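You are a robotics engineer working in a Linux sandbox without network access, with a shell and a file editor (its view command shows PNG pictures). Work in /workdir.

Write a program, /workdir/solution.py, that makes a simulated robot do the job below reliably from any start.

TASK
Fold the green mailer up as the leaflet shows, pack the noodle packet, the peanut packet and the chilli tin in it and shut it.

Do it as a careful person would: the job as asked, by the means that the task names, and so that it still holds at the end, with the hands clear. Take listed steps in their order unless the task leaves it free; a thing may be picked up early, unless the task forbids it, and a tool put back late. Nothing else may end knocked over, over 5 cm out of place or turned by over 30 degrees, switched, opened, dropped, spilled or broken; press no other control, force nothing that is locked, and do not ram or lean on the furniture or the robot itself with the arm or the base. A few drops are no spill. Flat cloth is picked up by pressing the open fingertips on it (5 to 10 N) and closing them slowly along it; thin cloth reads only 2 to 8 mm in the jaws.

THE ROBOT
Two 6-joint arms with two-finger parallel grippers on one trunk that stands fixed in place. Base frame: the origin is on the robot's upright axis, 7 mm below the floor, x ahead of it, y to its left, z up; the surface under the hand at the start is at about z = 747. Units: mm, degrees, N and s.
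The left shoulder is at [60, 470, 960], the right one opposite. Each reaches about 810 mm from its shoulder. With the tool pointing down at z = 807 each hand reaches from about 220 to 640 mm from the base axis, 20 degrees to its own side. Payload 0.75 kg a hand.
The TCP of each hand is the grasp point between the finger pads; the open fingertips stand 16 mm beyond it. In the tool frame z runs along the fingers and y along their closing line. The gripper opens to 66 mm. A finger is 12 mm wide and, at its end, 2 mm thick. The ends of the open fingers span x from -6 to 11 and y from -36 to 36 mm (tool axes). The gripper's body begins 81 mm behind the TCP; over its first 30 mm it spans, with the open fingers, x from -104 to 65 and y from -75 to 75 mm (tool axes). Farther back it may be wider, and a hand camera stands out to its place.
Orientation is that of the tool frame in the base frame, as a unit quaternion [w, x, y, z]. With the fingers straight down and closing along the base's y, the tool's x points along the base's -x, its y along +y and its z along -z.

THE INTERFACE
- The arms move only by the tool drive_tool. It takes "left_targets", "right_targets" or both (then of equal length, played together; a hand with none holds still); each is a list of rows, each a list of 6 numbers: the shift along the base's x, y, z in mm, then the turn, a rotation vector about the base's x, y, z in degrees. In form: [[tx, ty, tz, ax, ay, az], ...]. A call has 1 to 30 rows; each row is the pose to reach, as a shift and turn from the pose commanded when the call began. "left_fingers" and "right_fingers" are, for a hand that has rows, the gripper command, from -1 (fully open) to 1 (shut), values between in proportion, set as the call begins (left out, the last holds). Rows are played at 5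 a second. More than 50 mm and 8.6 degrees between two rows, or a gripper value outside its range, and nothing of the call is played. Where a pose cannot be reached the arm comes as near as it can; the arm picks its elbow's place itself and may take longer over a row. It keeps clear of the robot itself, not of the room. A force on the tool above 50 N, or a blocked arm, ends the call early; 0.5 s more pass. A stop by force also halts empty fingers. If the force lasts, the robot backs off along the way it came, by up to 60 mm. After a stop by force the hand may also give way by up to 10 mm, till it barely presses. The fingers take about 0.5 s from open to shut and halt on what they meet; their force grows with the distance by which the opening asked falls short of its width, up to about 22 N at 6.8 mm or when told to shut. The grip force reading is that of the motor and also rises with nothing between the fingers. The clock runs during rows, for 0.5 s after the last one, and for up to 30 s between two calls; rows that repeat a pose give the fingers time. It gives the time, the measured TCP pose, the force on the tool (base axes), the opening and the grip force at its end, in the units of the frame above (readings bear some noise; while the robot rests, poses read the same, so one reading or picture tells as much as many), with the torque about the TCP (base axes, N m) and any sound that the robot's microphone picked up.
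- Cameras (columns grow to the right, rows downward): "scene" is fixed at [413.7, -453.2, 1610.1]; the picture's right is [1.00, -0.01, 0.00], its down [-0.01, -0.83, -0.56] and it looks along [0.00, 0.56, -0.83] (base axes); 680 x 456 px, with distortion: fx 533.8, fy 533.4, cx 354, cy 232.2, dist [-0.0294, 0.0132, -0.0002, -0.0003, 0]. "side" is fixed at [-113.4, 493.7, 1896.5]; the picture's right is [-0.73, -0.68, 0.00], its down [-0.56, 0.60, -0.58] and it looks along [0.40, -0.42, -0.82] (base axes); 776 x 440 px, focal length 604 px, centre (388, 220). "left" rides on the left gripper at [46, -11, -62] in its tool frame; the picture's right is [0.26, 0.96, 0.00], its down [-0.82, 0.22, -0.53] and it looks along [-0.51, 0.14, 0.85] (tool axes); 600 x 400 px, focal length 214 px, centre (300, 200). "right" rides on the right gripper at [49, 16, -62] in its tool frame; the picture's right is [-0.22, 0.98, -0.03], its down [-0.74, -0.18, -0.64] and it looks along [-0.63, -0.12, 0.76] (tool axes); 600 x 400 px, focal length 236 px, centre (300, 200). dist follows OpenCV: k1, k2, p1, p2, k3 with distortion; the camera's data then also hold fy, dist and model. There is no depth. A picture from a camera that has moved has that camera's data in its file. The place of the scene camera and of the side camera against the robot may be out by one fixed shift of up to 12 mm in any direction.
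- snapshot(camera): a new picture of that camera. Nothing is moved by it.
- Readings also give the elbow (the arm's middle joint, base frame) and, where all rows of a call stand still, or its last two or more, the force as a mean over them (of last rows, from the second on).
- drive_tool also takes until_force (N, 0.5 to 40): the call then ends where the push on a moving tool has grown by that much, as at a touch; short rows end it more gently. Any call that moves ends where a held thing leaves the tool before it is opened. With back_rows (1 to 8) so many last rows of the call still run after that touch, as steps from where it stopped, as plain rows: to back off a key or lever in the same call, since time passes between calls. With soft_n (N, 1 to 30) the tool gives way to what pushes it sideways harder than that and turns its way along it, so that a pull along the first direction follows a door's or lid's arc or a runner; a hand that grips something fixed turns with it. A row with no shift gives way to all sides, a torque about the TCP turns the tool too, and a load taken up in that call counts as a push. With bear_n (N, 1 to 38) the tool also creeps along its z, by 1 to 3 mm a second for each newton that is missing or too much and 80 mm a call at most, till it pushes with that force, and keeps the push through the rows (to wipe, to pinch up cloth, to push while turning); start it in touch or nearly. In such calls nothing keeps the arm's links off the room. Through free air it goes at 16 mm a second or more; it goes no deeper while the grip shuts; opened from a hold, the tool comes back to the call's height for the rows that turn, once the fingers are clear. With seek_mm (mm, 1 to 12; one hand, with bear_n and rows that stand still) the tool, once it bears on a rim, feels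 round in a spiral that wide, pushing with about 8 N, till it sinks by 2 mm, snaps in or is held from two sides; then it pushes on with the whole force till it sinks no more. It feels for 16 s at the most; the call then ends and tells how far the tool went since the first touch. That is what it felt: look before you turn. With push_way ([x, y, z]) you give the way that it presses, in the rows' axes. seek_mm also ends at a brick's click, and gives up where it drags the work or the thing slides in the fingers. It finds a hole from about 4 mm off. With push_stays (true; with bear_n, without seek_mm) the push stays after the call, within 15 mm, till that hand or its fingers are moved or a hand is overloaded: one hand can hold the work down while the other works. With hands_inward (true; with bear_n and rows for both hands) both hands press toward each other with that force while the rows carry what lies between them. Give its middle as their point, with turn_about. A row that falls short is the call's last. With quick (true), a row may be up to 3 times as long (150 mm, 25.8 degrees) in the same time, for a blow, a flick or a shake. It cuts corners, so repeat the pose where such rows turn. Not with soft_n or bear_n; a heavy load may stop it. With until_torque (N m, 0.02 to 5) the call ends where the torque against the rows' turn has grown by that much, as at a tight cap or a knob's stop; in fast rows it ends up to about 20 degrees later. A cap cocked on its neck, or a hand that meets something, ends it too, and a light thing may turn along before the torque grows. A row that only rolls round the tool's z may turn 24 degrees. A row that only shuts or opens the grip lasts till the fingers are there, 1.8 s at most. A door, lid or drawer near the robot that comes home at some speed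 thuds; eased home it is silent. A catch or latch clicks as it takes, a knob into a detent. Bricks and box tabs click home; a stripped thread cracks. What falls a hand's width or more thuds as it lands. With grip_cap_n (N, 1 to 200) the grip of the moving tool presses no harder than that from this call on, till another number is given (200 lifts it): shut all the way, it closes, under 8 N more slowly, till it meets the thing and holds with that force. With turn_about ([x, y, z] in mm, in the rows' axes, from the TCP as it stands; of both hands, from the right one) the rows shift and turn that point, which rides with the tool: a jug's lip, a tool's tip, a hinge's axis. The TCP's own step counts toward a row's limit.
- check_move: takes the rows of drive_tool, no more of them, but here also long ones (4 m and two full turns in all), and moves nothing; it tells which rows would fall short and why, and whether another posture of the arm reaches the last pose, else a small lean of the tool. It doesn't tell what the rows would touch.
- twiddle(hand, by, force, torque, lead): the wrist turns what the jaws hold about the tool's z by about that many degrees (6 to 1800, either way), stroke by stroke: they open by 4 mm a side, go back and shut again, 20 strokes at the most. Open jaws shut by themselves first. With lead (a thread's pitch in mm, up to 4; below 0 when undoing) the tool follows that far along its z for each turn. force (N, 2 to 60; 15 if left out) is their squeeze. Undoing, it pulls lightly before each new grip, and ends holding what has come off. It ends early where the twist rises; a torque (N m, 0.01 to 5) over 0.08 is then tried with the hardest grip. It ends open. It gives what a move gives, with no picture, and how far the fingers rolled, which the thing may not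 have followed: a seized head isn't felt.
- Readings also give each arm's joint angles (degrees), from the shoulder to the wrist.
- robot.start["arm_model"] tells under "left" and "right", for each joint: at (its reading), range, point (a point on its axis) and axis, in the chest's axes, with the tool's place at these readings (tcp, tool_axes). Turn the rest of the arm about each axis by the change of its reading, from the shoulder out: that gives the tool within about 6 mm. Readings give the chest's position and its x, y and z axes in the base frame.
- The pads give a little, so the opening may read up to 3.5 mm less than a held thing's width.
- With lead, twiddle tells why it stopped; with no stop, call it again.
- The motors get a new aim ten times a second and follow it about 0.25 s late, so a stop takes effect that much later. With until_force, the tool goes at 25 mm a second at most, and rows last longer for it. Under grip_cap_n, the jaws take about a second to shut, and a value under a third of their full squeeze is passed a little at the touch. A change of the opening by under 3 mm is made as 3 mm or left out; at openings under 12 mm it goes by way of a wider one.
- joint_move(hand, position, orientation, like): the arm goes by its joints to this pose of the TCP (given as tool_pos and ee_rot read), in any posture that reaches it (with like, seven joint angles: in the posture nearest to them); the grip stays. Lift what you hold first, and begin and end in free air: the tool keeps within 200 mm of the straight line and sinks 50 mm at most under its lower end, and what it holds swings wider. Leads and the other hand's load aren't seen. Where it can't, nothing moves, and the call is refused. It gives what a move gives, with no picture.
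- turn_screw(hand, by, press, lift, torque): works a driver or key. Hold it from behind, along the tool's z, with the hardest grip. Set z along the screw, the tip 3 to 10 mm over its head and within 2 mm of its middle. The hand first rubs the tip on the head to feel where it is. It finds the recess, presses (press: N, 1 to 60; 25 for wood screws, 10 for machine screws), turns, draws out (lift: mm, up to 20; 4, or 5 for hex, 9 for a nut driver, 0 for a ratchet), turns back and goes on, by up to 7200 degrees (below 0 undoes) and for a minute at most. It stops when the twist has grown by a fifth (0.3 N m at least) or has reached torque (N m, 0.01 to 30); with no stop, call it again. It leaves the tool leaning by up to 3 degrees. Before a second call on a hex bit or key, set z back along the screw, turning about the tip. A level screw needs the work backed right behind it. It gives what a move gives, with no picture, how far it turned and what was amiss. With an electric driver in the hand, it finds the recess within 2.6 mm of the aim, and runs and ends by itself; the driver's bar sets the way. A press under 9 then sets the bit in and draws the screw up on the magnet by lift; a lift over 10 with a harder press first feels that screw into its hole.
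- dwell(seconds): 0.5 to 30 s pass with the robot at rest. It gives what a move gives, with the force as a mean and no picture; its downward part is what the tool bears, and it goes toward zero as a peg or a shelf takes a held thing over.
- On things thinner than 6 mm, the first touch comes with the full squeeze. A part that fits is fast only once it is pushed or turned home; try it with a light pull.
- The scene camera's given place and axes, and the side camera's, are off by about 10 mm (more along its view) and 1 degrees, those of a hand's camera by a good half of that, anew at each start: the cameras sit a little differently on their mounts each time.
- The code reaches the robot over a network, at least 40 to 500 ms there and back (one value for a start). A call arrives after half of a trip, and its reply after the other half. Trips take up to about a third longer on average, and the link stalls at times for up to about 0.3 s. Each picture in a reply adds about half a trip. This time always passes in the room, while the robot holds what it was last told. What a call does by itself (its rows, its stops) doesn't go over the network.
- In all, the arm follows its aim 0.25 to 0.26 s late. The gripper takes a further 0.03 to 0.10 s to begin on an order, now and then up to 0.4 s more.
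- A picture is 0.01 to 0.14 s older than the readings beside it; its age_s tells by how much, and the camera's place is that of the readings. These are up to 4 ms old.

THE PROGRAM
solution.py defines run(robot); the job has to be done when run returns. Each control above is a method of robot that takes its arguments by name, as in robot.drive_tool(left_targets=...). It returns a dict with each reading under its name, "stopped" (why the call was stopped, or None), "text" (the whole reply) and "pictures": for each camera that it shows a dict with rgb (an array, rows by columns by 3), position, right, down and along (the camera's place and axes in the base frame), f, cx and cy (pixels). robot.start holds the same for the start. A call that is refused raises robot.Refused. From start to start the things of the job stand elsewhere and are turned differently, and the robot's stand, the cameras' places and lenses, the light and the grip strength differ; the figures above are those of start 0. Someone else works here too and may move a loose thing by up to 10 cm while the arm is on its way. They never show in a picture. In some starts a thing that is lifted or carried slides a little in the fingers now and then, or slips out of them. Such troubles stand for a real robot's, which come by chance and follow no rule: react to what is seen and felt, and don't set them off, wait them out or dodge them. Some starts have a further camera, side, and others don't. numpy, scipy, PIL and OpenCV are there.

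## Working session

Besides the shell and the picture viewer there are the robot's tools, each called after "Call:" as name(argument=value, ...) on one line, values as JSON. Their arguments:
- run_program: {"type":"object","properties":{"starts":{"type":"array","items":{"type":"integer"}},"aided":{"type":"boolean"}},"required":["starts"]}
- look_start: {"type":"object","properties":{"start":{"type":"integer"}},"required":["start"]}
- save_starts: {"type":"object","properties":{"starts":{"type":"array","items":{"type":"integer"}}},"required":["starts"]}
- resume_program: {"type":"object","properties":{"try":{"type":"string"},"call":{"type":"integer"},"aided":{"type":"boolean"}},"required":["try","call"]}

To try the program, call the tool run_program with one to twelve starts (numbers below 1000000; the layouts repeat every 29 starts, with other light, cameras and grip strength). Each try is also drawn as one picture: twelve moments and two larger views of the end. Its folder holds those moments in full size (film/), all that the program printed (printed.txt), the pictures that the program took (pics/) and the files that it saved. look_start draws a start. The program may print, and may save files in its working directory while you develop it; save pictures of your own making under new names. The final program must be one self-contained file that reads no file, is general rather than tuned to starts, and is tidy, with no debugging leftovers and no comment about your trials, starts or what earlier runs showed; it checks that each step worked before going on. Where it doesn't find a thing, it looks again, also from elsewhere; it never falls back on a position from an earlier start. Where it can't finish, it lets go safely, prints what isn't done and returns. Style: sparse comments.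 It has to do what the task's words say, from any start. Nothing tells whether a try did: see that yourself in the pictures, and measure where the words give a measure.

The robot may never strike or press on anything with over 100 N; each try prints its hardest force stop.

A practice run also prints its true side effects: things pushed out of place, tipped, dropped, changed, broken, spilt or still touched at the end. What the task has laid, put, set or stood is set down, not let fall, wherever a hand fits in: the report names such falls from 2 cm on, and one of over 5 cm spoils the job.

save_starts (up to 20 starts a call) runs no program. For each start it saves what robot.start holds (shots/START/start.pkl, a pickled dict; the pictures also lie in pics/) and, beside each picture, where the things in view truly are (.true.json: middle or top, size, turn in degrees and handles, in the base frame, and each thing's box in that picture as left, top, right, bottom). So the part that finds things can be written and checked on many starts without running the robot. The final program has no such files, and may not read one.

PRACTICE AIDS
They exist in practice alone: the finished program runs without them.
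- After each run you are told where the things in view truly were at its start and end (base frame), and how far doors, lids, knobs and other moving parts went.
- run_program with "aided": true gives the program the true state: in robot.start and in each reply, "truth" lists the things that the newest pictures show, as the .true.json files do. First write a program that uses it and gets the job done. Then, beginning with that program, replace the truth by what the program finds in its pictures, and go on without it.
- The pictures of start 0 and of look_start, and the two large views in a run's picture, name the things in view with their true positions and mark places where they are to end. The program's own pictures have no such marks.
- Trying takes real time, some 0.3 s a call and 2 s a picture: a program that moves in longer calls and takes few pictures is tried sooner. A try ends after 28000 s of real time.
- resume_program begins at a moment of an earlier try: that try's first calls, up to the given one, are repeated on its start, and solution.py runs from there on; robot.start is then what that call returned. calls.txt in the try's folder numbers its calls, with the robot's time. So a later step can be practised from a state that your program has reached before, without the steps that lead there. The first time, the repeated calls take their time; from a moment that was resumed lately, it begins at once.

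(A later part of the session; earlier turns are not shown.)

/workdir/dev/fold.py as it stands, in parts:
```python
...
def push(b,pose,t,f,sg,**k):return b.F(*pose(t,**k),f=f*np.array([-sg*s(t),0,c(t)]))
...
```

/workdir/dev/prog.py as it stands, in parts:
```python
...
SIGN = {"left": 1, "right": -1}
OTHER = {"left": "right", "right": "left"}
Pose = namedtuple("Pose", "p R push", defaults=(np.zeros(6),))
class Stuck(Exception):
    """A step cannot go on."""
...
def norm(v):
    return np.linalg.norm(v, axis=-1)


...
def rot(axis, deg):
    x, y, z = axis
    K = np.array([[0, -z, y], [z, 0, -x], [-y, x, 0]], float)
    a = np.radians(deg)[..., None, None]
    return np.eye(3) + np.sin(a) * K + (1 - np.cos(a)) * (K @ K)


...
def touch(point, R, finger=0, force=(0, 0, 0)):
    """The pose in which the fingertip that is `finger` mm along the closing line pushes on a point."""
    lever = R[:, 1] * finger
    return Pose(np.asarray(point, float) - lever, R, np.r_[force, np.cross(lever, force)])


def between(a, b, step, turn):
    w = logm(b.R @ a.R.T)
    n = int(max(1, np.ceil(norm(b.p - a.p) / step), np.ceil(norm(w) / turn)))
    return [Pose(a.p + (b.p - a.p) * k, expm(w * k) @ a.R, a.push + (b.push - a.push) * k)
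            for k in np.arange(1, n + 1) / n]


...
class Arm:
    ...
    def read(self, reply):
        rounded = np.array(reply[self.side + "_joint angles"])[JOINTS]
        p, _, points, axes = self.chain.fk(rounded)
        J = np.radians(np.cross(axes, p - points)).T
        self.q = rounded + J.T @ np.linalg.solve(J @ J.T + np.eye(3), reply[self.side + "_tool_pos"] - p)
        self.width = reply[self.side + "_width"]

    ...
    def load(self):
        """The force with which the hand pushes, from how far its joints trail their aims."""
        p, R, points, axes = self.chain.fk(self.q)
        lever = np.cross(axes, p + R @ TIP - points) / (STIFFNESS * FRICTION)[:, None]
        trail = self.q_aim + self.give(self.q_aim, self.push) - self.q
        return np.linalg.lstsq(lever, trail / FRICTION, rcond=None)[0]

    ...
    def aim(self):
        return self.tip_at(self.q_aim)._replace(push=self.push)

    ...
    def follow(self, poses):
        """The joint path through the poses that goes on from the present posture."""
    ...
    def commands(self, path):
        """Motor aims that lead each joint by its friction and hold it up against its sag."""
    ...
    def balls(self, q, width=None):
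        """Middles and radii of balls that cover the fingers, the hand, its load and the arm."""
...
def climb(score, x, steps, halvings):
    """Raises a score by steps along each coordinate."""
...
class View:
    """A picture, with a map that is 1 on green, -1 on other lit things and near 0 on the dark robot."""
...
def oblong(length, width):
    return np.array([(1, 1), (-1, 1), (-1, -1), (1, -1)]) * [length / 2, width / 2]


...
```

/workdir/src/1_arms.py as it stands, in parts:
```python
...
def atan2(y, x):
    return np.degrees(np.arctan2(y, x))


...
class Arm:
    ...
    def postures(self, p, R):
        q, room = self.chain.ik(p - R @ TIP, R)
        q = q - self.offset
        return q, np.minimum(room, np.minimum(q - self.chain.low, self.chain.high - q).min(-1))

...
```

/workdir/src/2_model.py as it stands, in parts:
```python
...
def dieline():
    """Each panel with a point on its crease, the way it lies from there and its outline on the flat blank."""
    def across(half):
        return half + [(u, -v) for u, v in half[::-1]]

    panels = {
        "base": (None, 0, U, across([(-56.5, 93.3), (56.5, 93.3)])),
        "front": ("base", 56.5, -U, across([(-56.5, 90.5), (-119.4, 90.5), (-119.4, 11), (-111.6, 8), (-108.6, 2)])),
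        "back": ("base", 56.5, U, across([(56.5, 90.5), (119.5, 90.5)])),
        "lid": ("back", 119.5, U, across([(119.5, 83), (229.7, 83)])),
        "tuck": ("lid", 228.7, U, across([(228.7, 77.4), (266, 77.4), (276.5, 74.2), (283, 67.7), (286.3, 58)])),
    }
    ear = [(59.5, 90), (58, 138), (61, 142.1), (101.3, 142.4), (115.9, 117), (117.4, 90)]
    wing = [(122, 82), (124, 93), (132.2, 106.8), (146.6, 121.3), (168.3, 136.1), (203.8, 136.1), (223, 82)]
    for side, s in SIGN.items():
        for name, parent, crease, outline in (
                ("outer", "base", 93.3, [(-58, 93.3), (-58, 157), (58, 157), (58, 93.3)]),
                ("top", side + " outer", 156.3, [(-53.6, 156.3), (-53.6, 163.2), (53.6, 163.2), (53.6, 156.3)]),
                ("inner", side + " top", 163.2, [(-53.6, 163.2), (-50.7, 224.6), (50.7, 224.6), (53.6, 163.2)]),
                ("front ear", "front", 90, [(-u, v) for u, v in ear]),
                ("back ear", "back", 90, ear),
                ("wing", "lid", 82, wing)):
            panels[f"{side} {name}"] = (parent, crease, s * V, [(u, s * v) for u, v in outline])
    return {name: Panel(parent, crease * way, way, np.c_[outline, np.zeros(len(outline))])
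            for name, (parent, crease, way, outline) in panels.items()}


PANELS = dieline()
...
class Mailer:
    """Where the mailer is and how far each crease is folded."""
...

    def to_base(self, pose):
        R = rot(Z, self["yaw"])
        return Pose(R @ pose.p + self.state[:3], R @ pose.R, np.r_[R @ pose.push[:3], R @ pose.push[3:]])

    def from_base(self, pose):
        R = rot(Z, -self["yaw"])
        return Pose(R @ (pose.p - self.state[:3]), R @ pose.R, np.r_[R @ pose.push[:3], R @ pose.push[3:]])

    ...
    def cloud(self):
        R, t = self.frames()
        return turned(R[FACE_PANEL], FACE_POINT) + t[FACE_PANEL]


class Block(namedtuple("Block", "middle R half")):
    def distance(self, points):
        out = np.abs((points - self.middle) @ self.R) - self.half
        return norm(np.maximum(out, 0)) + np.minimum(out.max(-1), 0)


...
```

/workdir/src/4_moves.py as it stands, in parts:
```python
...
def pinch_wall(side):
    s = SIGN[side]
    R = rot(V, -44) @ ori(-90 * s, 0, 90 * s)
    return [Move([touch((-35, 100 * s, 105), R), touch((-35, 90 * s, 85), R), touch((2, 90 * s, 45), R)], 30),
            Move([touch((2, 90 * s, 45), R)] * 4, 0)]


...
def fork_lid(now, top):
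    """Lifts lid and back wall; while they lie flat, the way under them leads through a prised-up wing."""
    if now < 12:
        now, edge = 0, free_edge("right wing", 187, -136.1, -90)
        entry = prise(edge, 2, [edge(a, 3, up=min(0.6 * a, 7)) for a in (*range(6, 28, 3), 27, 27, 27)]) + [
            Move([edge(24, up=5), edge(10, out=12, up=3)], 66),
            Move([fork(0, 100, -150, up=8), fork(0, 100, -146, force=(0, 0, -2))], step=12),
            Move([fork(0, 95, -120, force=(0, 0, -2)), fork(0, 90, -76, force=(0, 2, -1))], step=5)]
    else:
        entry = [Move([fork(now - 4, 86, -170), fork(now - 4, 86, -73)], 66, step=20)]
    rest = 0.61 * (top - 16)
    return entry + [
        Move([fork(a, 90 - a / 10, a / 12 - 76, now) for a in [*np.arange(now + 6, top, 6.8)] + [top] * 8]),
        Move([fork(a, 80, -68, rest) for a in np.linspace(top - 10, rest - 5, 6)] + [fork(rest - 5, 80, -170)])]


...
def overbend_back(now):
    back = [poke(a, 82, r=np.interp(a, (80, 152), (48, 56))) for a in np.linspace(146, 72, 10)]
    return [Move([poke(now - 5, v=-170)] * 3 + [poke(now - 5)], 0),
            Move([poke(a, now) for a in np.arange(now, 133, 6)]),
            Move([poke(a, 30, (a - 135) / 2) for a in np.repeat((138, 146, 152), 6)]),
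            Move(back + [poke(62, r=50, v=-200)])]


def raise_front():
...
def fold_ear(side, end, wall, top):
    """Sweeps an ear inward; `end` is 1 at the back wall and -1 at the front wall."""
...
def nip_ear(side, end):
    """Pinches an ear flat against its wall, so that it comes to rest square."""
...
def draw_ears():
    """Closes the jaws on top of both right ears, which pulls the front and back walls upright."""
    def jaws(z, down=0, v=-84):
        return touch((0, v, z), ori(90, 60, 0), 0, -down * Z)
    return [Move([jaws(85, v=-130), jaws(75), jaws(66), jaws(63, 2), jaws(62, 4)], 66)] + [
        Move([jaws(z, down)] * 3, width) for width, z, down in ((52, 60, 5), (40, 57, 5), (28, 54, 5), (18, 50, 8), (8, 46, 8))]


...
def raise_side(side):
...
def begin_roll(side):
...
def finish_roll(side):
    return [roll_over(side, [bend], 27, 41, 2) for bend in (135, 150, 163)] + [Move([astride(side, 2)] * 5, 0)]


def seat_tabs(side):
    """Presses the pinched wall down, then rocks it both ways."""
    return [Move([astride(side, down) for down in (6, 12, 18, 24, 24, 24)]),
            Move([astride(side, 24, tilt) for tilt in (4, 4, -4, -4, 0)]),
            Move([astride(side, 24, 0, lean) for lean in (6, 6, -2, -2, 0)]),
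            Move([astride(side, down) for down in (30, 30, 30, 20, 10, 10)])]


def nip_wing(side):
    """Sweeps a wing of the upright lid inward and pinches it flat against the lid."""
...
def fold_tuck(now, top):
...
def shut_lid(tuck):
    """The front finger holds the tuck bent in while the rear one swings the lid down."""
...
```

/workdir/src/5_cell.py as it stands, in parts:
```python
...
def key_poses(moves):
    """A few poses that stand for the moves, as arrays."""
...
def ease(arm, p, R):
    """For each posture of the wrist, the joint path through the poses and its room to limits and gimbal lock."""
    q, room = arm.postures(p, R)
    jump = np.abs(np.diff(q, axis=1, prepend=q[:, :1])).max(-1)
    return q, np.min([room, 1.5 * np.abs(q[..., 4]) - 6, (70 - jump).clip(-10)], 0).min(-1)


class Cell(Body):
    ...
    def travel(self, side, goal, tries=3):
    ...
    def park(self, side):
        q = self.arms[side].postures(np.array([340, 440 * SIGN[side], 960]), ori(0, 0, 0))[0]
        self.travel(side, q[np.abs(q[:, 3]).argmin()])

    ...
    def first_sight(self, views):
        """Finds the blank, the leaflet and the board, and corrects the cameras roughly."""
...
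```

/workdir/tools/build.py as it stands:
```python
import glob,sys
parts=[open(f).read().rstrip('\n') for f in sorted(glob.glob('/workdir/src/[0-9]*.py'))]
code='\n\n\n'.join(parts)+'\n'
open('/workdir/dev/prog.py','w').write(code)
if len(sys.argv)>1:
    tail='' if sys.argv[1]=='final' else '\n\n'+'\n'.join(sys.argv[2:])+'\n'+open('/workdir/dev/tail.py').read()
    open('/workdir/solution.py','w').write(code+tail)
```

```bash
cd /workdir && python3 - <<'E'
s=open('/workdir/src/2_model.py').read()
s=s.replace('Pose(R @ pose.p + self.state[:3], R @ pose.R','Pose(pose.p @ R.T + self.state[:3], R @ pose.R')
open('/workdir/src/2_model.py','w').write(s)
E
cat > src/6_job.py <<'E'
# ---------------------------------------------------------------- the job

class Job(Cell):
    """One hand always holds the mailer while the other folds."""

    holder = None
    force = 0

    def act(self, side, move):
        """Plays one move, while a hand that presses the blank down leans against its push."""
        arm, other = self.arms[side], self.arms[OTHER[side]]
        poses, hold = [arm.aim()], other.aim()
        for pose in move.poses:
            poses += between(poses[-1], self.mailer.to_base(pose), move.step, 7)
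        paths = {side: arm.follow(poses[1:])}
        if self.holder == other.side and other.width > 25:
            shares = [(-0.5 * pose.push[:3] * [1, 1, 0], pose.p - hold.p) for pose in poses[1:]]
            paths[other.side] = [(other.q_aim, np.r_[f - self.force * Z, np.cross(lever, f) * Z]) for f, lever in shares]
        self.play(paths, {} if move.width is None else {side: move.width}, move.cap)
        if arm.width < move.least:
            raise Stuck("the card slipped off the fingertip")

    def approach(self, side, moves):
        """Goes to where the moves begin, with the wrist in the posture that suits them all."""
        arm = self.arms[side]
        q, room = ease(arm, *self.mailer.to_base(key_poses(moves))[:2])
        self.travel(side, q[np.argmax(np.minimum(room, 15) - norm(q[:, 0] - arm.q) / 100), 0])

    def perform(self, side, moves, later=()):
        self.approach(side, [*moves, *later])
        if not self.holder:
            self.look()
        for move in moves:
            self.act(side, move)

    def shift(self, side, ways, width=None, down=0):
        """Moves a hand from where it is, without turning it."""
        p, R, _ = self.mailer.from_base(self.arms[side].pose())
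        self.act(side, Move([touch(p + way, R, 0, -k * Z) for way, k in zip(ways, np.resize(down, len(ways)))], width))

    def bear(self, side, force):
        self.shift(side, np.zeros((4, 3)), down=np.linspace(-self.arms[side].push[2], force, 5)[1:])

    def let_go(self, side):
        arm = self.arms[side]
        self.bear(side, 0)
        if arm.width < 25:
            out = -62 * self.mailer.from_base(arm.pose()).R[:, 2]
            self.shift(side, [0 * Z, 0 * Z, out + 8 * Z, out + 25 * Z + 40 * SIGN[side] * V], 28)
        else:
            self.shift(side, [25 * Z])
        if self.holder == side:
            self.holder = None

    def hold(self, side, moves, force):
        """Takes hold of the mailer, and only then frees the other hand."""
        if self.holder == side:
            self.let_go(side)
        if moves:
            self.perform(side, moves)
        self.bear(side, force)
        if self.holder:
            self.let_go(self.holder)
        self.holder, self.force = side, force
        self.look()

    def best_place(self, tasks, side, grip):
        """The place to which a grip can slide the mailer that leaves the tasks most room, and its shortfall."""
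        now, things = self.mailer.state[:4], [self.blocks["leaflet"], self.blocks["board"]]
        card = Mailer(np.r_[0, 0, 0, 0, self.mailer.state[4:]]).cloud()[::2]
        tasks = [(s, key_poses(moves), moves[0].width) for s, moves in tasks]

        def shortfall(place):
            way = np.linspace(now, place, 7)
            turns, mailer = rot(Z, way[:, 3]), Mailer(place)
            gaps = [thing.distance(card @ np.swapaxes(turns, 1, 2) + way[:, None, :3]).min(1) for thing in things]
            short = [2 * (np.linspace(min(gap[0], 12), 12, 7) - gap).max() for gap in gaps]
            low = [PANELS["base"].outline @ turns[-1].T + place[:3]]
            hands = [(s, *mailer.to_base(keys)[:2], width, 14) for s, keys, width in tasks]
            for s, p, R, width, need in hands + [(side, turns @ grip.p + way[:, :3], turns @ grip.R, 40, 10)]:
                q, room = ease(self.arms[s], p, R)
                middles, radii = self.arms[s].balls(q[room.argmax()], width)
                low.append(middles[middles[..., 2] < place[2] + 10])
                short += [need - room.max()] + [need - (b.distance(middles) - radii).min() for b in self.blocks.values()]
            beyond = self.table - np.vstack(low)[:, None, :2]
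            short.append((beyond[..., 0] + 0.15 * np.abs(beyond[..., 1])).min(1).max() - 5)
            return norm(np.clip(short, 0, None)) + norm((place - now) * [1, 1, 0, 3]) / 150

        places = [climb(lambda place: -shortfall(place), seed, [32, 32, 0, 10], 4)
                  for seed in (now, *(np.array([390, -100, now[2], yaw]) for yaw in (-25, 0, 25)))]
        best = min(places, key=shortfall)
        return (now if shortfall(now) < shortfall(best) + 3 else best), shortfall(best)

    def make_room(self, *tasks):
        """Slides the mailer to where the hands can do the tasks."""
        if not self.holder:
            grips = [("left", HOLD_BASE), ("right", HOLD_MIDDLE), ("left", HOLD_SIDE)]
            shortfalls = [self.best_place(tasks, side, moves[-1].poses[-1])[1] for side, moves in grips]
            self.hold(*grips[np.argmin(shortfalls + np.arange(3) * 1.5)], 9)
        side, arm = self.holder, self.arms[self.holder]
        for _ in range(3):
            grip, now = self.mailer.from_base(arm.pose()), self.mailer.state[:4]
            place = self.best_place(tasks, side, grip)[0]
            if np.array_equal(place, now):
                return
            grip = touch(grip.p, grip.R, 0, -(9 if arm.width > 25 else 4) * Z)
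            rows = int(norm((place - now) * [1, 1, 0, 3]) / 14) + 2
            way = [Mailer(k).to_base(grip) for k in (now, *np.linspace(now, place, rows))]
            self.act(side, Move([self.mailer.from_base(pose) for pose in way]))
            self.mailer.state[:4] = place
            self.bear(side, self.force)
            self.look()

    def back_off(self, side):
        """Frees a hand after a mishap, and renews the other's hold."""
        self.shift(side, [-45 * self.mailer.from_base(self.arms[side].pose()).R[:, 2] + 10 * Z], 66)
        if self.holder:
            self.bear(self.holder, self.force)

    def crease(self, side, name, moves, expected, least):
        """Repeats moves, given by the crease's angle and the number of the attempt, till the crease stays folded."""
        for attempt in range(4):
            try:
                self.perform(side, moves(self.mailer[name], attempt))
                self.mailer[name] = expected
            except Stuck as mishap:
                print(f"folding the {name}: {mishap}")
                self.back_off(side)
            self.look(name)
            if self.mailer[name] >= least:
                return
        raise Stuck(f"the {name} does not stay folded")

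    def raise_back_wall(self):
        mailer = self.mailer
        self.make_room(("left", HOLD_BASE), ("right", fork_lid(0, 68)))
        if self.holder == "left" and norm(mailer.from_base(self.arms["left"].pose()).p - HOLD_BASE[0].poses[-1].p) < 12:
            self.force = 27
            self.bear("left", 27)
            self.look()
        else:
            self.hold("left", HOLD_BASE, 27)
        self.crease("right", "back", lambda now, _: fork_lid(now, 68), 32, 20)
        self.make_room(("left", HOLD_FRONT), ("right", fork_lid(32, 108)), ("left", HOLD_EAR), ("right", overbend_back(55)))
        self.hold("left", HOLD_FRONT, 27)
        self.crease("right", "back", lambda now, _: fork_lid(now, 108), 55, 42)
        self.hold("left", HOLD_EAR, 27)
        self.crease("right", "back", lambda now, _: overbend_back(now), 78, 66)

    def raise_front_wall(self):
        self.make_room(("left", HOLD_SIDE), ("right", raise_front()))
        self.hold("left", HOLD_SIDE, 27)
        self.crease("right", "front", lambda *_: raise_front(), 78, 66)

    def fold_ears(self):
        for side in ("right", "left"):
            if side == "right":
                self.make_room(*[(s, fold_ear(s, end, 78, 140)) for s in SIGN for end in (1, -1)], ("right", HOLD_INSIDE))
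            else:
                self.hold("right", HOLD_INSIDE, 22)
            for wall, end in (("back", 1), ("front", -1)):
                self.crease(side, f"{side} {wall} ear", lambda *_: fold_ear(side, end, self.mailer[wall], 140), 72, 45)

    def roll_side(self, side):
        """Rolls a side wall over the ears and presses it down till its tabs click."""
        mailer, rest = self.mailer, finish_roll(side) + seat_tabs(side)
        self.make_room((side, raise_side(side)), (side, begin_roll(side) + rest), *[("right", draw_ears())] * (side == "left"))
        self.crease(side, side + " outer", lambda *_: raise_side(side), 48, 25)
        self.perform(side, begin_roll(side), rest)
        mailer.fold(side, {"outer": 90, "top": 60, "inner": 55, "back ear": 90, "front ear": 90})
        if side == "left":
            self.let_go("right")
            self.perform("right", draw_ears())
            mailer["back"] = mailer["front"] = 88
        self.look()
        self.clicks = 0
        for move in rest:
            self.act(side, move)
            if self.clicks >= 2 and self.arms[side].width < 14:
                break
        else:
            raise Stuck(f"the tabs of the {side} wall did not click")
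        mailer.fold(side, {"top": 81, "inner": 99})
        mailer["back"] = mailer["front"] = 89
        self.hold(side, None, 12)

    def close_sides(self):
        self.roll_side("left")
        self.shift("right", [(0, -16, 18), (0, -70, 24)])
        self.make_room(*[("right", nip_ear("right", end)) for end in (1, -1)])
        for wall, end in (("back", 1), ("front", -1)):
            self.look()
            self.perform("right", nip_ear("right", end))
            self.mailer[f"right {wall} ear"] = 90
        self.roll_side("right")

    def pack(self):
        pass

    def fold_flaps(self):
        self.force = 20
        self.bear("right", 20)
        self.make_room(("left", nip_wing("left")), ("left", pinch_wall("left")))
        self.crease("left", "left wing", lambda *_: nip_wing("left"), 90, 65)
        self.hold("left", pinch_wall("left"), 16)
        self.make_room(("right", fold_tuck(0, 116)), ("right", nip_wing("right")))
        self.crease("right", "tuck", lambda now, _: fold_tuck(now, 116), 59, 40)
        self.crease("right", "right wing", lambda *_: nip_wing("right"), 90, 65)

    def shut(self):
        self.make_room(("right", shut_lid(59)))
        self.let_go("left")
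        self.park("left")
        self.perform("right", shut_lid(self.mailer["tuck"]))
        self.mailer["lid"] = self.mailer["tuck"] = 90
        self.park("right")
        self.look("lid")

    def steps(self):
        return [("finding the things", self.calibrate), ("raising the back wall", self.raise_back_wall),
                ("raising the front wall", self.raise_front_wall), ("folding the ears in", self.fold_ears),
                ("closing the side walls", self.close_sides), ("packing the goods", self.pack),
                ("folding the lid's flaps", self.fold_flaps), ("shutting the lid", self.shut)]


def run(robot):
    job = Job(robot)
    steps = job.steps()
    try:
        while steps:
            steps[0][1]()
            steps.pop(0)
    except Stuck as reason:
        print(f"Stopped: {reason}. Not done: {', '.join(name for name, _ in steps)}.")
E
python3 - <<'E'
s=open('/workdir/src/2_model.py').read()
s=s.replace('''    def to_base(self, pose):''','''    def fold(self, side, angles):
        for name, angle in angles.items():
            self[f"{side} {name}"] = angle

    def to_base(self, pose):''')
open('/workdir/src/2_model.py','w').write(s)
E
cat > tools/dry.py <<'E'
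"""kinematic dry run of the whole job on saved starts"""
import os;os.environ['OMP_NUM_THREADS']=os.environ['OPENBLAS_NUM_THREADS']='1'
import sys,pickle,time,traceback;sys.path[:0]=['/workdir/tools','/workdir/dev']
import prog
from prog import *
np.set_printoptions(precision=0,suppress=True,linewidth=200)
class Mock:
    class Refused(Exception):pass
    def __init__(s,st):s.start=st
class Dry(Job):
    t=0;hops=0
    def swing(s,side,q,push=np.zeros(6)):
        a=s.arms[side];s.t+=1.2+np.abs(q-a.q).max()/100;s.hops+=1;a.q=q;a.rest()
    def play(s,paths,widths=None,cap=None):
        s.t+=len(s.rows(paths))*.2+.8;s.clicks+=2
        for h,p in paths.items():
            a=s.arms[h];a.q_aim,a.q_cmd,a.lead,a.push=a.commands(p)[-1];a.q=a.q_aim
        for h,w in (widths or {}).items():s.arms[h].width=58 if cap and cap<5 else max(w,9)
    def look(s,*k):s.looks=getattr(s,'looks',0)+1;return []
    def calibrate(s):
        s.first_sight([View(s.cameras[n],d) for n,d in s.robot.start['pictures'].items()]);s.park('left');s.park('right')
        b=s.blocks['board'];s.table=np.vstack([s.mailer.cloud()[::5,:2],oblong(*2*b.half[:2])@b.R[:2,:2].T+b.middle[:2]]);s.margin=22
    def best_place(s,*a):
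        r=super().best_place(*a);s.last=r;return r
    def make_room(s,*t):
        b=s.mailer.state[:4].copy();super().make_room(*t);m=s.mailer.state
        s.out.append((f"{s.holder[0]}{m[0]:.0f},{m[1]:.0f},{m[3]:.0f}" if (b!=m[:4]).any() else '-')+(f'!{s.last[1]:.0f}' if s.last[1]>4 else ''))
    def pack(s):pass
def one(n):
    j=Dry(Mock(pickle.load(open(f'/workdir/shots/{n}/start.pkl','rb'))));j.out=[];t0=time.time();prog.print=lambda *a:j.out.append('<'+str(a[0])[:70]+'>')
    try:
        for name,f in j.steps():f()
    except Stuck as e:j.out.append(f'STUCK {name}: {e}')
    return f"{n} "+' '.join(j.out)+f" | {j.t:.0f}s {j.hops}h cpu{time.time()-t0:.0f}"
if __name__=='__main__':
    from multiprocessing import Pool
    N=[int(a) for a in sys.argv[1:]] or range(29)
    for r in Pool(2).imap(one,N):print(r,flush=True)
E
python3 tools/build.py && python3 tools/dry.py 0 4
```

```text
0 - l361,-166,-11 l370,-168,-10 l402,-116,0 -!11 - l398,-136,-20 r394,-132,0 - - | 466s 59h cpu18
4 r278,-230,1 STUCK raising the back wall: the left hand does not reach [ 341. -176.  744.] | 59s 7h cpu6
```

```bash
cd /workdir && python3 - <<'E'
s=open('/workdir/tools/dry.py').read()
s=s.replace('''(f'!{s.last[1]:.0f}' if s.last[1]>4 else ''))''','''(f'!{s.last[1]:.0f}({why(s,t)})' if s.last[1]>6 else ''))''')
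s=s.replace('class Dry(Job):','''def why(s,tasks,lim=9):
    o=[]
    for i,(h,mv) in enumerate(tasks):
        a=s.arms[h];q,room=ease(a,*s.mailer.to_base(key_poses(mv))[:2]);q=q[room.argmax()];m,r=a.balls(q,mv[0].width)
        if room.max()<lim:
            L=np.minimum(q-a.chain.low,a.chain.high-q).min(0);o.append(f"{i}:{'sing' if 1.5*abs(q[:,4]).min()-6<=room.max()+.1 else 'j%d'%L.argmin() if L.min()<=room.max()+6 else 'far'}{room.max():.0f}")
        for k,b in s.blocks.items():
            g=(b.distance(m)-r).min()
            if g<lim:o.append(f'{i}:{k[:4]}{g:.0f}')
    for k in('leaflet','board'):
        g=s.blocks[k].distance(s.mailer.cloud()).min()
        if g<lim:o.append(f'card:{k[:4]}{g:.0f}')
    return ' '.join(o)
class Dry(Job):''')
open('/workdir/tools/dry.py','w').write(s)
E
python3 tools/dry.py
```

```text
0 - l361,-166,-11 l370,-168,-10 l402,-116,0 -!11(1:sing8 1:boar4) - l398,-136,-20 r394,-132,0 - - | 466s 59h cpu19
1 - l354,-168,-11 l366,-192,-12 <folding the front: the right arm has no free way> l350,-216,0 r330,-180,-11!13(1:j16 1:boar4) l334,-168,-1 l382,-148,-20 r382,-140,-1 - - | 473s 58h cpu28
2 - l364,-78,-31 l362,-92,-29 l370,-124,-4 -!11(1:sing6 1:boar4) - l362,-100,-14 r362,-100,-6 - - | 459s 56h cpu22
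3 r302,-132,-25 l362,-164,-10 l374,-164,-10 <folding the front: the right arm has no free way> l374,-180,0 r342,-148,-14!10(1:boar4) l350,-148,-5 l382,-140,-20 r382,-136,0 - - | 483s 59h cpu29
4 r278,-230,1 STUCK raising the back wall: the left hand does not reach [ 341. -176.  744.] | 59s 7h cpu6
5 l294,-212,-4 STUCK raising the back wall: the left hand does not reach [ 378. -168.  749.] | 58s 7h cpu5
6 - l354,-168,-11 <folding the back: the right arm has no free way> l370,-168,-11 l366,-180,-1 r346,-148,-11!10(1:boar4) l350,-148,-5 l330,-92,-10 - - l350,-92,-10 | 469s 55h cpu21
7 l318,-120,-4 l354,-164,-11 l374,-168,-11 l358,-184,-1 r338,-156,-18!11(1:boar4) l362,-148,-8 l374,-136,-19 r346,-104,-9 - l354,-104,-9 | 479s 59h cpu24
8 r402,-261,5!26(0:j1-12) STUCK raising the back wall: the left hand does not reach [ 408. -198.  775.] | 17s 5h cpu5
9 r346,-132,-15 l354,-168,-11 l374,-168,-11 l362,-180,-1 r342,-148,-18!11(1:boar3) l362,-148,-8 l390,-84,30 r390,-68,26 l370,-68,15 l358,-84,5 | 486s 58h cpu27
10 - l354,-164,-11 l374,-164,-11 l374,-156,-1 r358,-140,-10!10(1:boar4) l358,-140,-6 l382,-140,-20 r382,-136,0 - - | 466s 55h cpu24
11 r358,-116,8 l354,-168,-11 <folding the back: the right arm has no free way> l370,-168,-11 l374,-168,-1 r386,-132,-1 - l398,-132,-20 r398,-124,0 - - | 479s 56h cpu25
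12 - l357,-162,-11 l365,-162,-11 l365,-178,-1 r349,-146,-10!10(1:boar4) l350,-148,-5 l362,-120,-15 r362,-120,-6 - - | 466s 56h cpu24
13 r361,-180,7 l358,-176,-10 l370,-224,-9 l354,-240,1!11(0:j15) r330,-184,-12!21(1:j14 1:boar-4) l350,-168,-5 l350,-124,-15 r350,-124,-6 - - | 480s 57h cpu29
14 l350,-144,-11 l354,-164,-11 l374,-164,-11 l362,-176,-1 r342,-148,-12!10(1:boar4) l350,-148,-5 l338,-84,-10 - - l354,-84,-10 | 471s 56h cpu27
15 r342,-168,-4 l354,-168,-11 l374,-188,-11 <folding the front: the right arm has no free way> l386,-204,4!6(0:j18) r458,-76,-12 - l402,-124,-19 r402,-108,0 - l390,-108,0 | 486s 57h cpu32
16 r328,-204,17 STUCK raising the back wall: the left hand does not reach [ 376. -157.  743.] | 59s 7h cpu8
17 l363,-159,9 l363,-163,-11 l371,-195,-11 l355,-207,-1 r339,-175,-21!12(1:j17 1:boar4) l371,-155,-11 l382,-148,-20 r382,-140,0 - - | 468s 54h cpu28
18 l246,-184,-14 l322,-188,-22!15(0:sing5 0:plat9 3:leaf8) <folding the back: the right arm has no free way> l374,-224,-8 l354,-240,1!12(0:j15 1:j19) r334,-188,-18!22(1:j13 1:boar-4) l362,-172,-8!7() l342,-84,-10 - - l354,-84,-10 | 476s 56h cpu28
19 l322,-92,-26 l354,-164,-11 l374,-164,-11 l378,-148,-1 -!11(1:j15 1:boar3) - l378,-136,-20 r362,-116,-5 - - | 463s 54h cpu23
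20 - l354,-168,-11 l370,-168,-11 l374,-116,-5 -!11(1:sing7 1:boar4) - l398,-96,25 r398,-72,25 l374,-72,15 l366,-96,5 | 468s 56h cpu24
21 r354,-196,14 l358,-196,-10!7() l378,-240,-4 l354,-248,0!17(0:j11 0:boar7 1:j17) r342,-196,8!24(1:j1-10) STUCK closing the side walls: the left hand does not reach [ 339. -127.  782.] | 271s 38h cpu20
22 r274,-172,-18 l346,-184,-12 l378,-224,-5 l358,-240,1!14(0:j13 1:j18) r334,-184,-16!21(1:j14 1:boar-4) l354,-168,-6 l382,-140,-20 r358,-120,-5 - - | 485s 60h cpu25
23 r326,-184,0 l346,-184,-12 l378,-232,-4 l354,-252,1!18(0:j12 0:boar6 1:j16 1:plat9 4:j58) r334,-192,-16!24(1:j10 1:boar-4) STUCK closing the side walls: the left hand does not reach [ 356. -104.  760.] | 294s 37h cpu19
24 - l354,-164,-11 l370,-176,-11 <folding the front: the right arm has no free way> l362,-196,0 r334,-160,-18!11(1:boar4) l362,-148,-8 l378,-144,-20 r378,-140,-1 - - | 472s 57h cpu27
25 r262,-100,-5 l354,-168,-11 l370,-168,-11 l378,-160,-1 r418,-92,-25!8(0:j19 1:boar9 card:boar7) l422,-92,-25 l390,-140,-20 r390,-136,0 - - | 482s 57h cpu27
26 l342,-152,16 l354,-164,-11 <folding the back: the right arm has no free way> l374,-164,-11 l382,-128,-1 -!11(1:far6 1:boar4) - l382,-128,-19 r382,-128,-1 - - | 467s 55h cpu25
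27 l326,-188,0 l354,-168,-11 l374,-168,-11 <folding the front: the right arm has no free way> l374,-168,-1 r342,-148,-18!10(1:boar4) l362,-148,-8 l374,-144,-20 r374,-140,-1 - - | 474s 57h cpu31
28 r382,-184,8 l362,-176,-9 -!53(1:plat8 card:boar6) l374,-228,6!11(0:j19 0:boar8 4:j57) <folding the right back ear: the right arm has no free way> r370,-152,-4 <folding the left outer: the left arm has no free way> - l382,-148,-20 r382,-140,-1 - - | 479s 57h cpu34
```

```bash
cd /workdir && cat > /tmp/t.py <<'E'
import sys;sys.path[:0]=['tools']
from dry import *
st=pickle.load(open('shots/0/start.pkl','rb'));a=Arm(st,'left')
for tilt in(0,10,20,30,40,50,60,70,80):
    r=np.arange(400,830,2.);p=np.c_[60+r*cos(-60),470+r*sin(-60),745+0*r];q,room=a.postures(p,np.broadcast_to(ori(-60+3,tilt,0),(len(r),3,3)));q=q[0]
    lim=np.minimum(70-q[:,1],q[:,2]-2)
    print(tilt,[(r[lim>=k].max(),q[lim>=k][-1,[1,2,4]].round().tolist()) for k in(10,6,2)])
for n in range(29):
    j=Dry(Mock(pickle.load(open(f'shots/{n}/start.pkl','rb'))));j.calibrate();b=j.blocks['board'];C=j.table[-4:];C=C[np.argsort(C[:,1])[:2]];L=j.blocks['leaflet'];f=L.middle-L.R@[60,0,150]
    print(n,j.mailer.state[:4],'board',*C,'leaf',f[:2],round(atan2(-L.R[0,1],L.R[1,1])),'minx %.0f'%j.table[:,0].min())
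E
python3 /tmp/t.py
```

```text
0 [(np.float64(568.0), [60.0, 50.0, 71.0]), (np.float64(582.0), [64.0, 41.0, 75.0]), (np.float64(590.0), [67.0, 34.0, 78.0])]
10 [(np.float64(606.0), [60.0, 50.0, 60.0]), (np.float64(618.0), [64.0, 42.0, 64.0]), (np.float64(628.0), [68.0, 34.0, 68.0])]
20 [(np.float64(638.0), [60.0, 52.0, 48.0]), (np.float64(652.0), [64.0, 44.0, 53.0]), (np.float64(662.0), [68.0, 36.0, 57.0])]
30 [(np.float64(666.0), [60.0, 55.0, 35.0]), (np.float64(680.0), [64.0, 47.0, 39.0]), (np.float64(692.0), [68.0, 39.0, 44.0])]
40 [(np.float64(686.0), [60.0, 60.0, 21.0]), (np.float64(702.0), [64.0, 52.0, 25.0]), (np.float64(716.0), [68.0, 43.0, 29.0])]
50 [(np.float64(696.0), [60.0, 66.0, 6.0]), (np.float64(716.0), [64.0, 57.0, 10.0]), (np.float64(732.0), [68.0, 48.0, 14.0])]
60 [(np.float64(694.0), [60.0, 73.0, 13.0]), (np.float64(718.0), [64.0, 64.0, 8.0]), (np.float64(736.0), [68.0, 55.0, 5.0])]
70 [(np.float64(674.0), [60.0, 82.0, 32.0]), (np.float64(704.0), [64.0, 72.0, 26.0]), (np.float64(728.0), [68.0, 63.0, 21.0])]
80 [(np.float64(626.0), [60.0, 95.0, 55.0]), (np.float64(668.0), [64.0, 84.0, 48.0]), (np.float64(702.0), [68.0, 73.0, 41.0])]
0 [373. -98. 742.  -9.] board [254. 158.] [553. 182.] leaf [705. -40.] 16 minx 242
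1 [ 329. -144.  744.    0.] board [544.  37.] [280. 130.] leaf [ 675. -115.] 8 minx 210
2 [348. -74. 734. -18.] board [600. 138.] [307. 203.] leaf [ 705. -135.] 0 minx 206
3 [ 304. -155.  740.  -31.] board [499. 112.] [202. 151.] leaf [ 625. -100.] 0 minx 144
4 [ 246. -262.  739.   24.] board [564. -25.] [287.  12.] leaf [ 580. -335.] -12 minx 98
5 [ 380. -277.  744.   31.] board [602. -52.] [334.  28.] leaf [ 660. -290.] -12 minx 223
6 [ 367. -139.  743.    3.] board [603.  81.] [291. 153.] leaf [ 685. -175.] -12 minx 243
7 [ 318. -104.  738.   -3.] board [633.  83.] [356. 120.] leaf [ 640. -210.] -12 minx 195
8 [ 442. -273.  745.   -9.] board [325. -31.] [465. -18.] leaf [ 755. -245.] 0 minx 301
9 [ 350. -167.  739.  -23.] board [267. 118.] [567. 120.] leaf [ 660. -130.] 0 minx 201
10 [ 343. -110.  734.  -10.] board [302. 133.] [601. 143.] leaf [ 705. -185.] -2 minx 212
11 [ 360. -112.  740.   22.] board [699. 124.] [419. 128.] leaf [ 675. -235.] -2 minx 215
12 [ 333. -134.  747.    0.] board [513. 114.] [235. 151.] leaf [ 700. -140.] 0 minx 213
13 [ 421. -212.  745.  -33.] board [605.  39.] [327.  68.] leaf [ 730. -240.] 8 minx 259
14 [ 355. -161.  737.  -15.] board [640.  94.] [323. 135.] leaf [ 710. -140.] -2 minx 220
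15 [ 382. -142.  735.  -21.] board [283.  83.] [423.  89.] leaf [ 675. -180.] -2 minx 235
16 [ 336. -236.  737.   17.] board [546.  -2.] [269.  42.] leaf [ 665. -210.] -2 minx 197
17 [ 363. -151.  744.    9.] board [288.  80.] [588.  96.] leaf [ 725. -215.] -12 minx 232
18 [ 237. -184.  738.  -12.] board [528.  36.] [250.  73.] leaf [ 550. -250.] -14 minx 104
19 [320. -74. 731. -35.] board [260. 134.] [539. 151.] leaf [ 625. -145.] 0 minx 156
20 [325. -49. 742.  -2.] board [546. 211.] [267. 225.] leaf [635. -70.] 0 minx 203
21 [ 402. -255.  732.    9.] board [632.  35.] [332.  45.] leaf [ 750. -280.] -2 minx 273
22 [ 308. -176.  733.  -47.] board [522.  45.] [224.  76.] leaf [ 590. -240.] -6 minx 113
23 [ 383. -198.  733.  -18.] board [608. -13.] [340.  67.] leaf [ 720. -200.] 0 minx 242
24 [ 330. -180.  742.    4.] board [567.  87.] [289. 124.] leaf [ 700. -115.] 0 minx 206
25 [ 322. -107.  745.   34.] board [513. 139.] [233. 141.] leaf [ 600. -105.] -2 minx 155
26 [ 337. -137.  738.   21.] board [254. 151.] [553. 161.] leaf [ 645. -105.] 0 minx 194
27 [ 338. -190.  737.   -4.] board [603. 118.] [323. 120.] leaf [ 630. -210.] -2 minx 214
28 [ 462. -204.  743.  -36.] board [451.  39.] [721. 114.] leaf [ 770. -195.] 0 minx 294
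```

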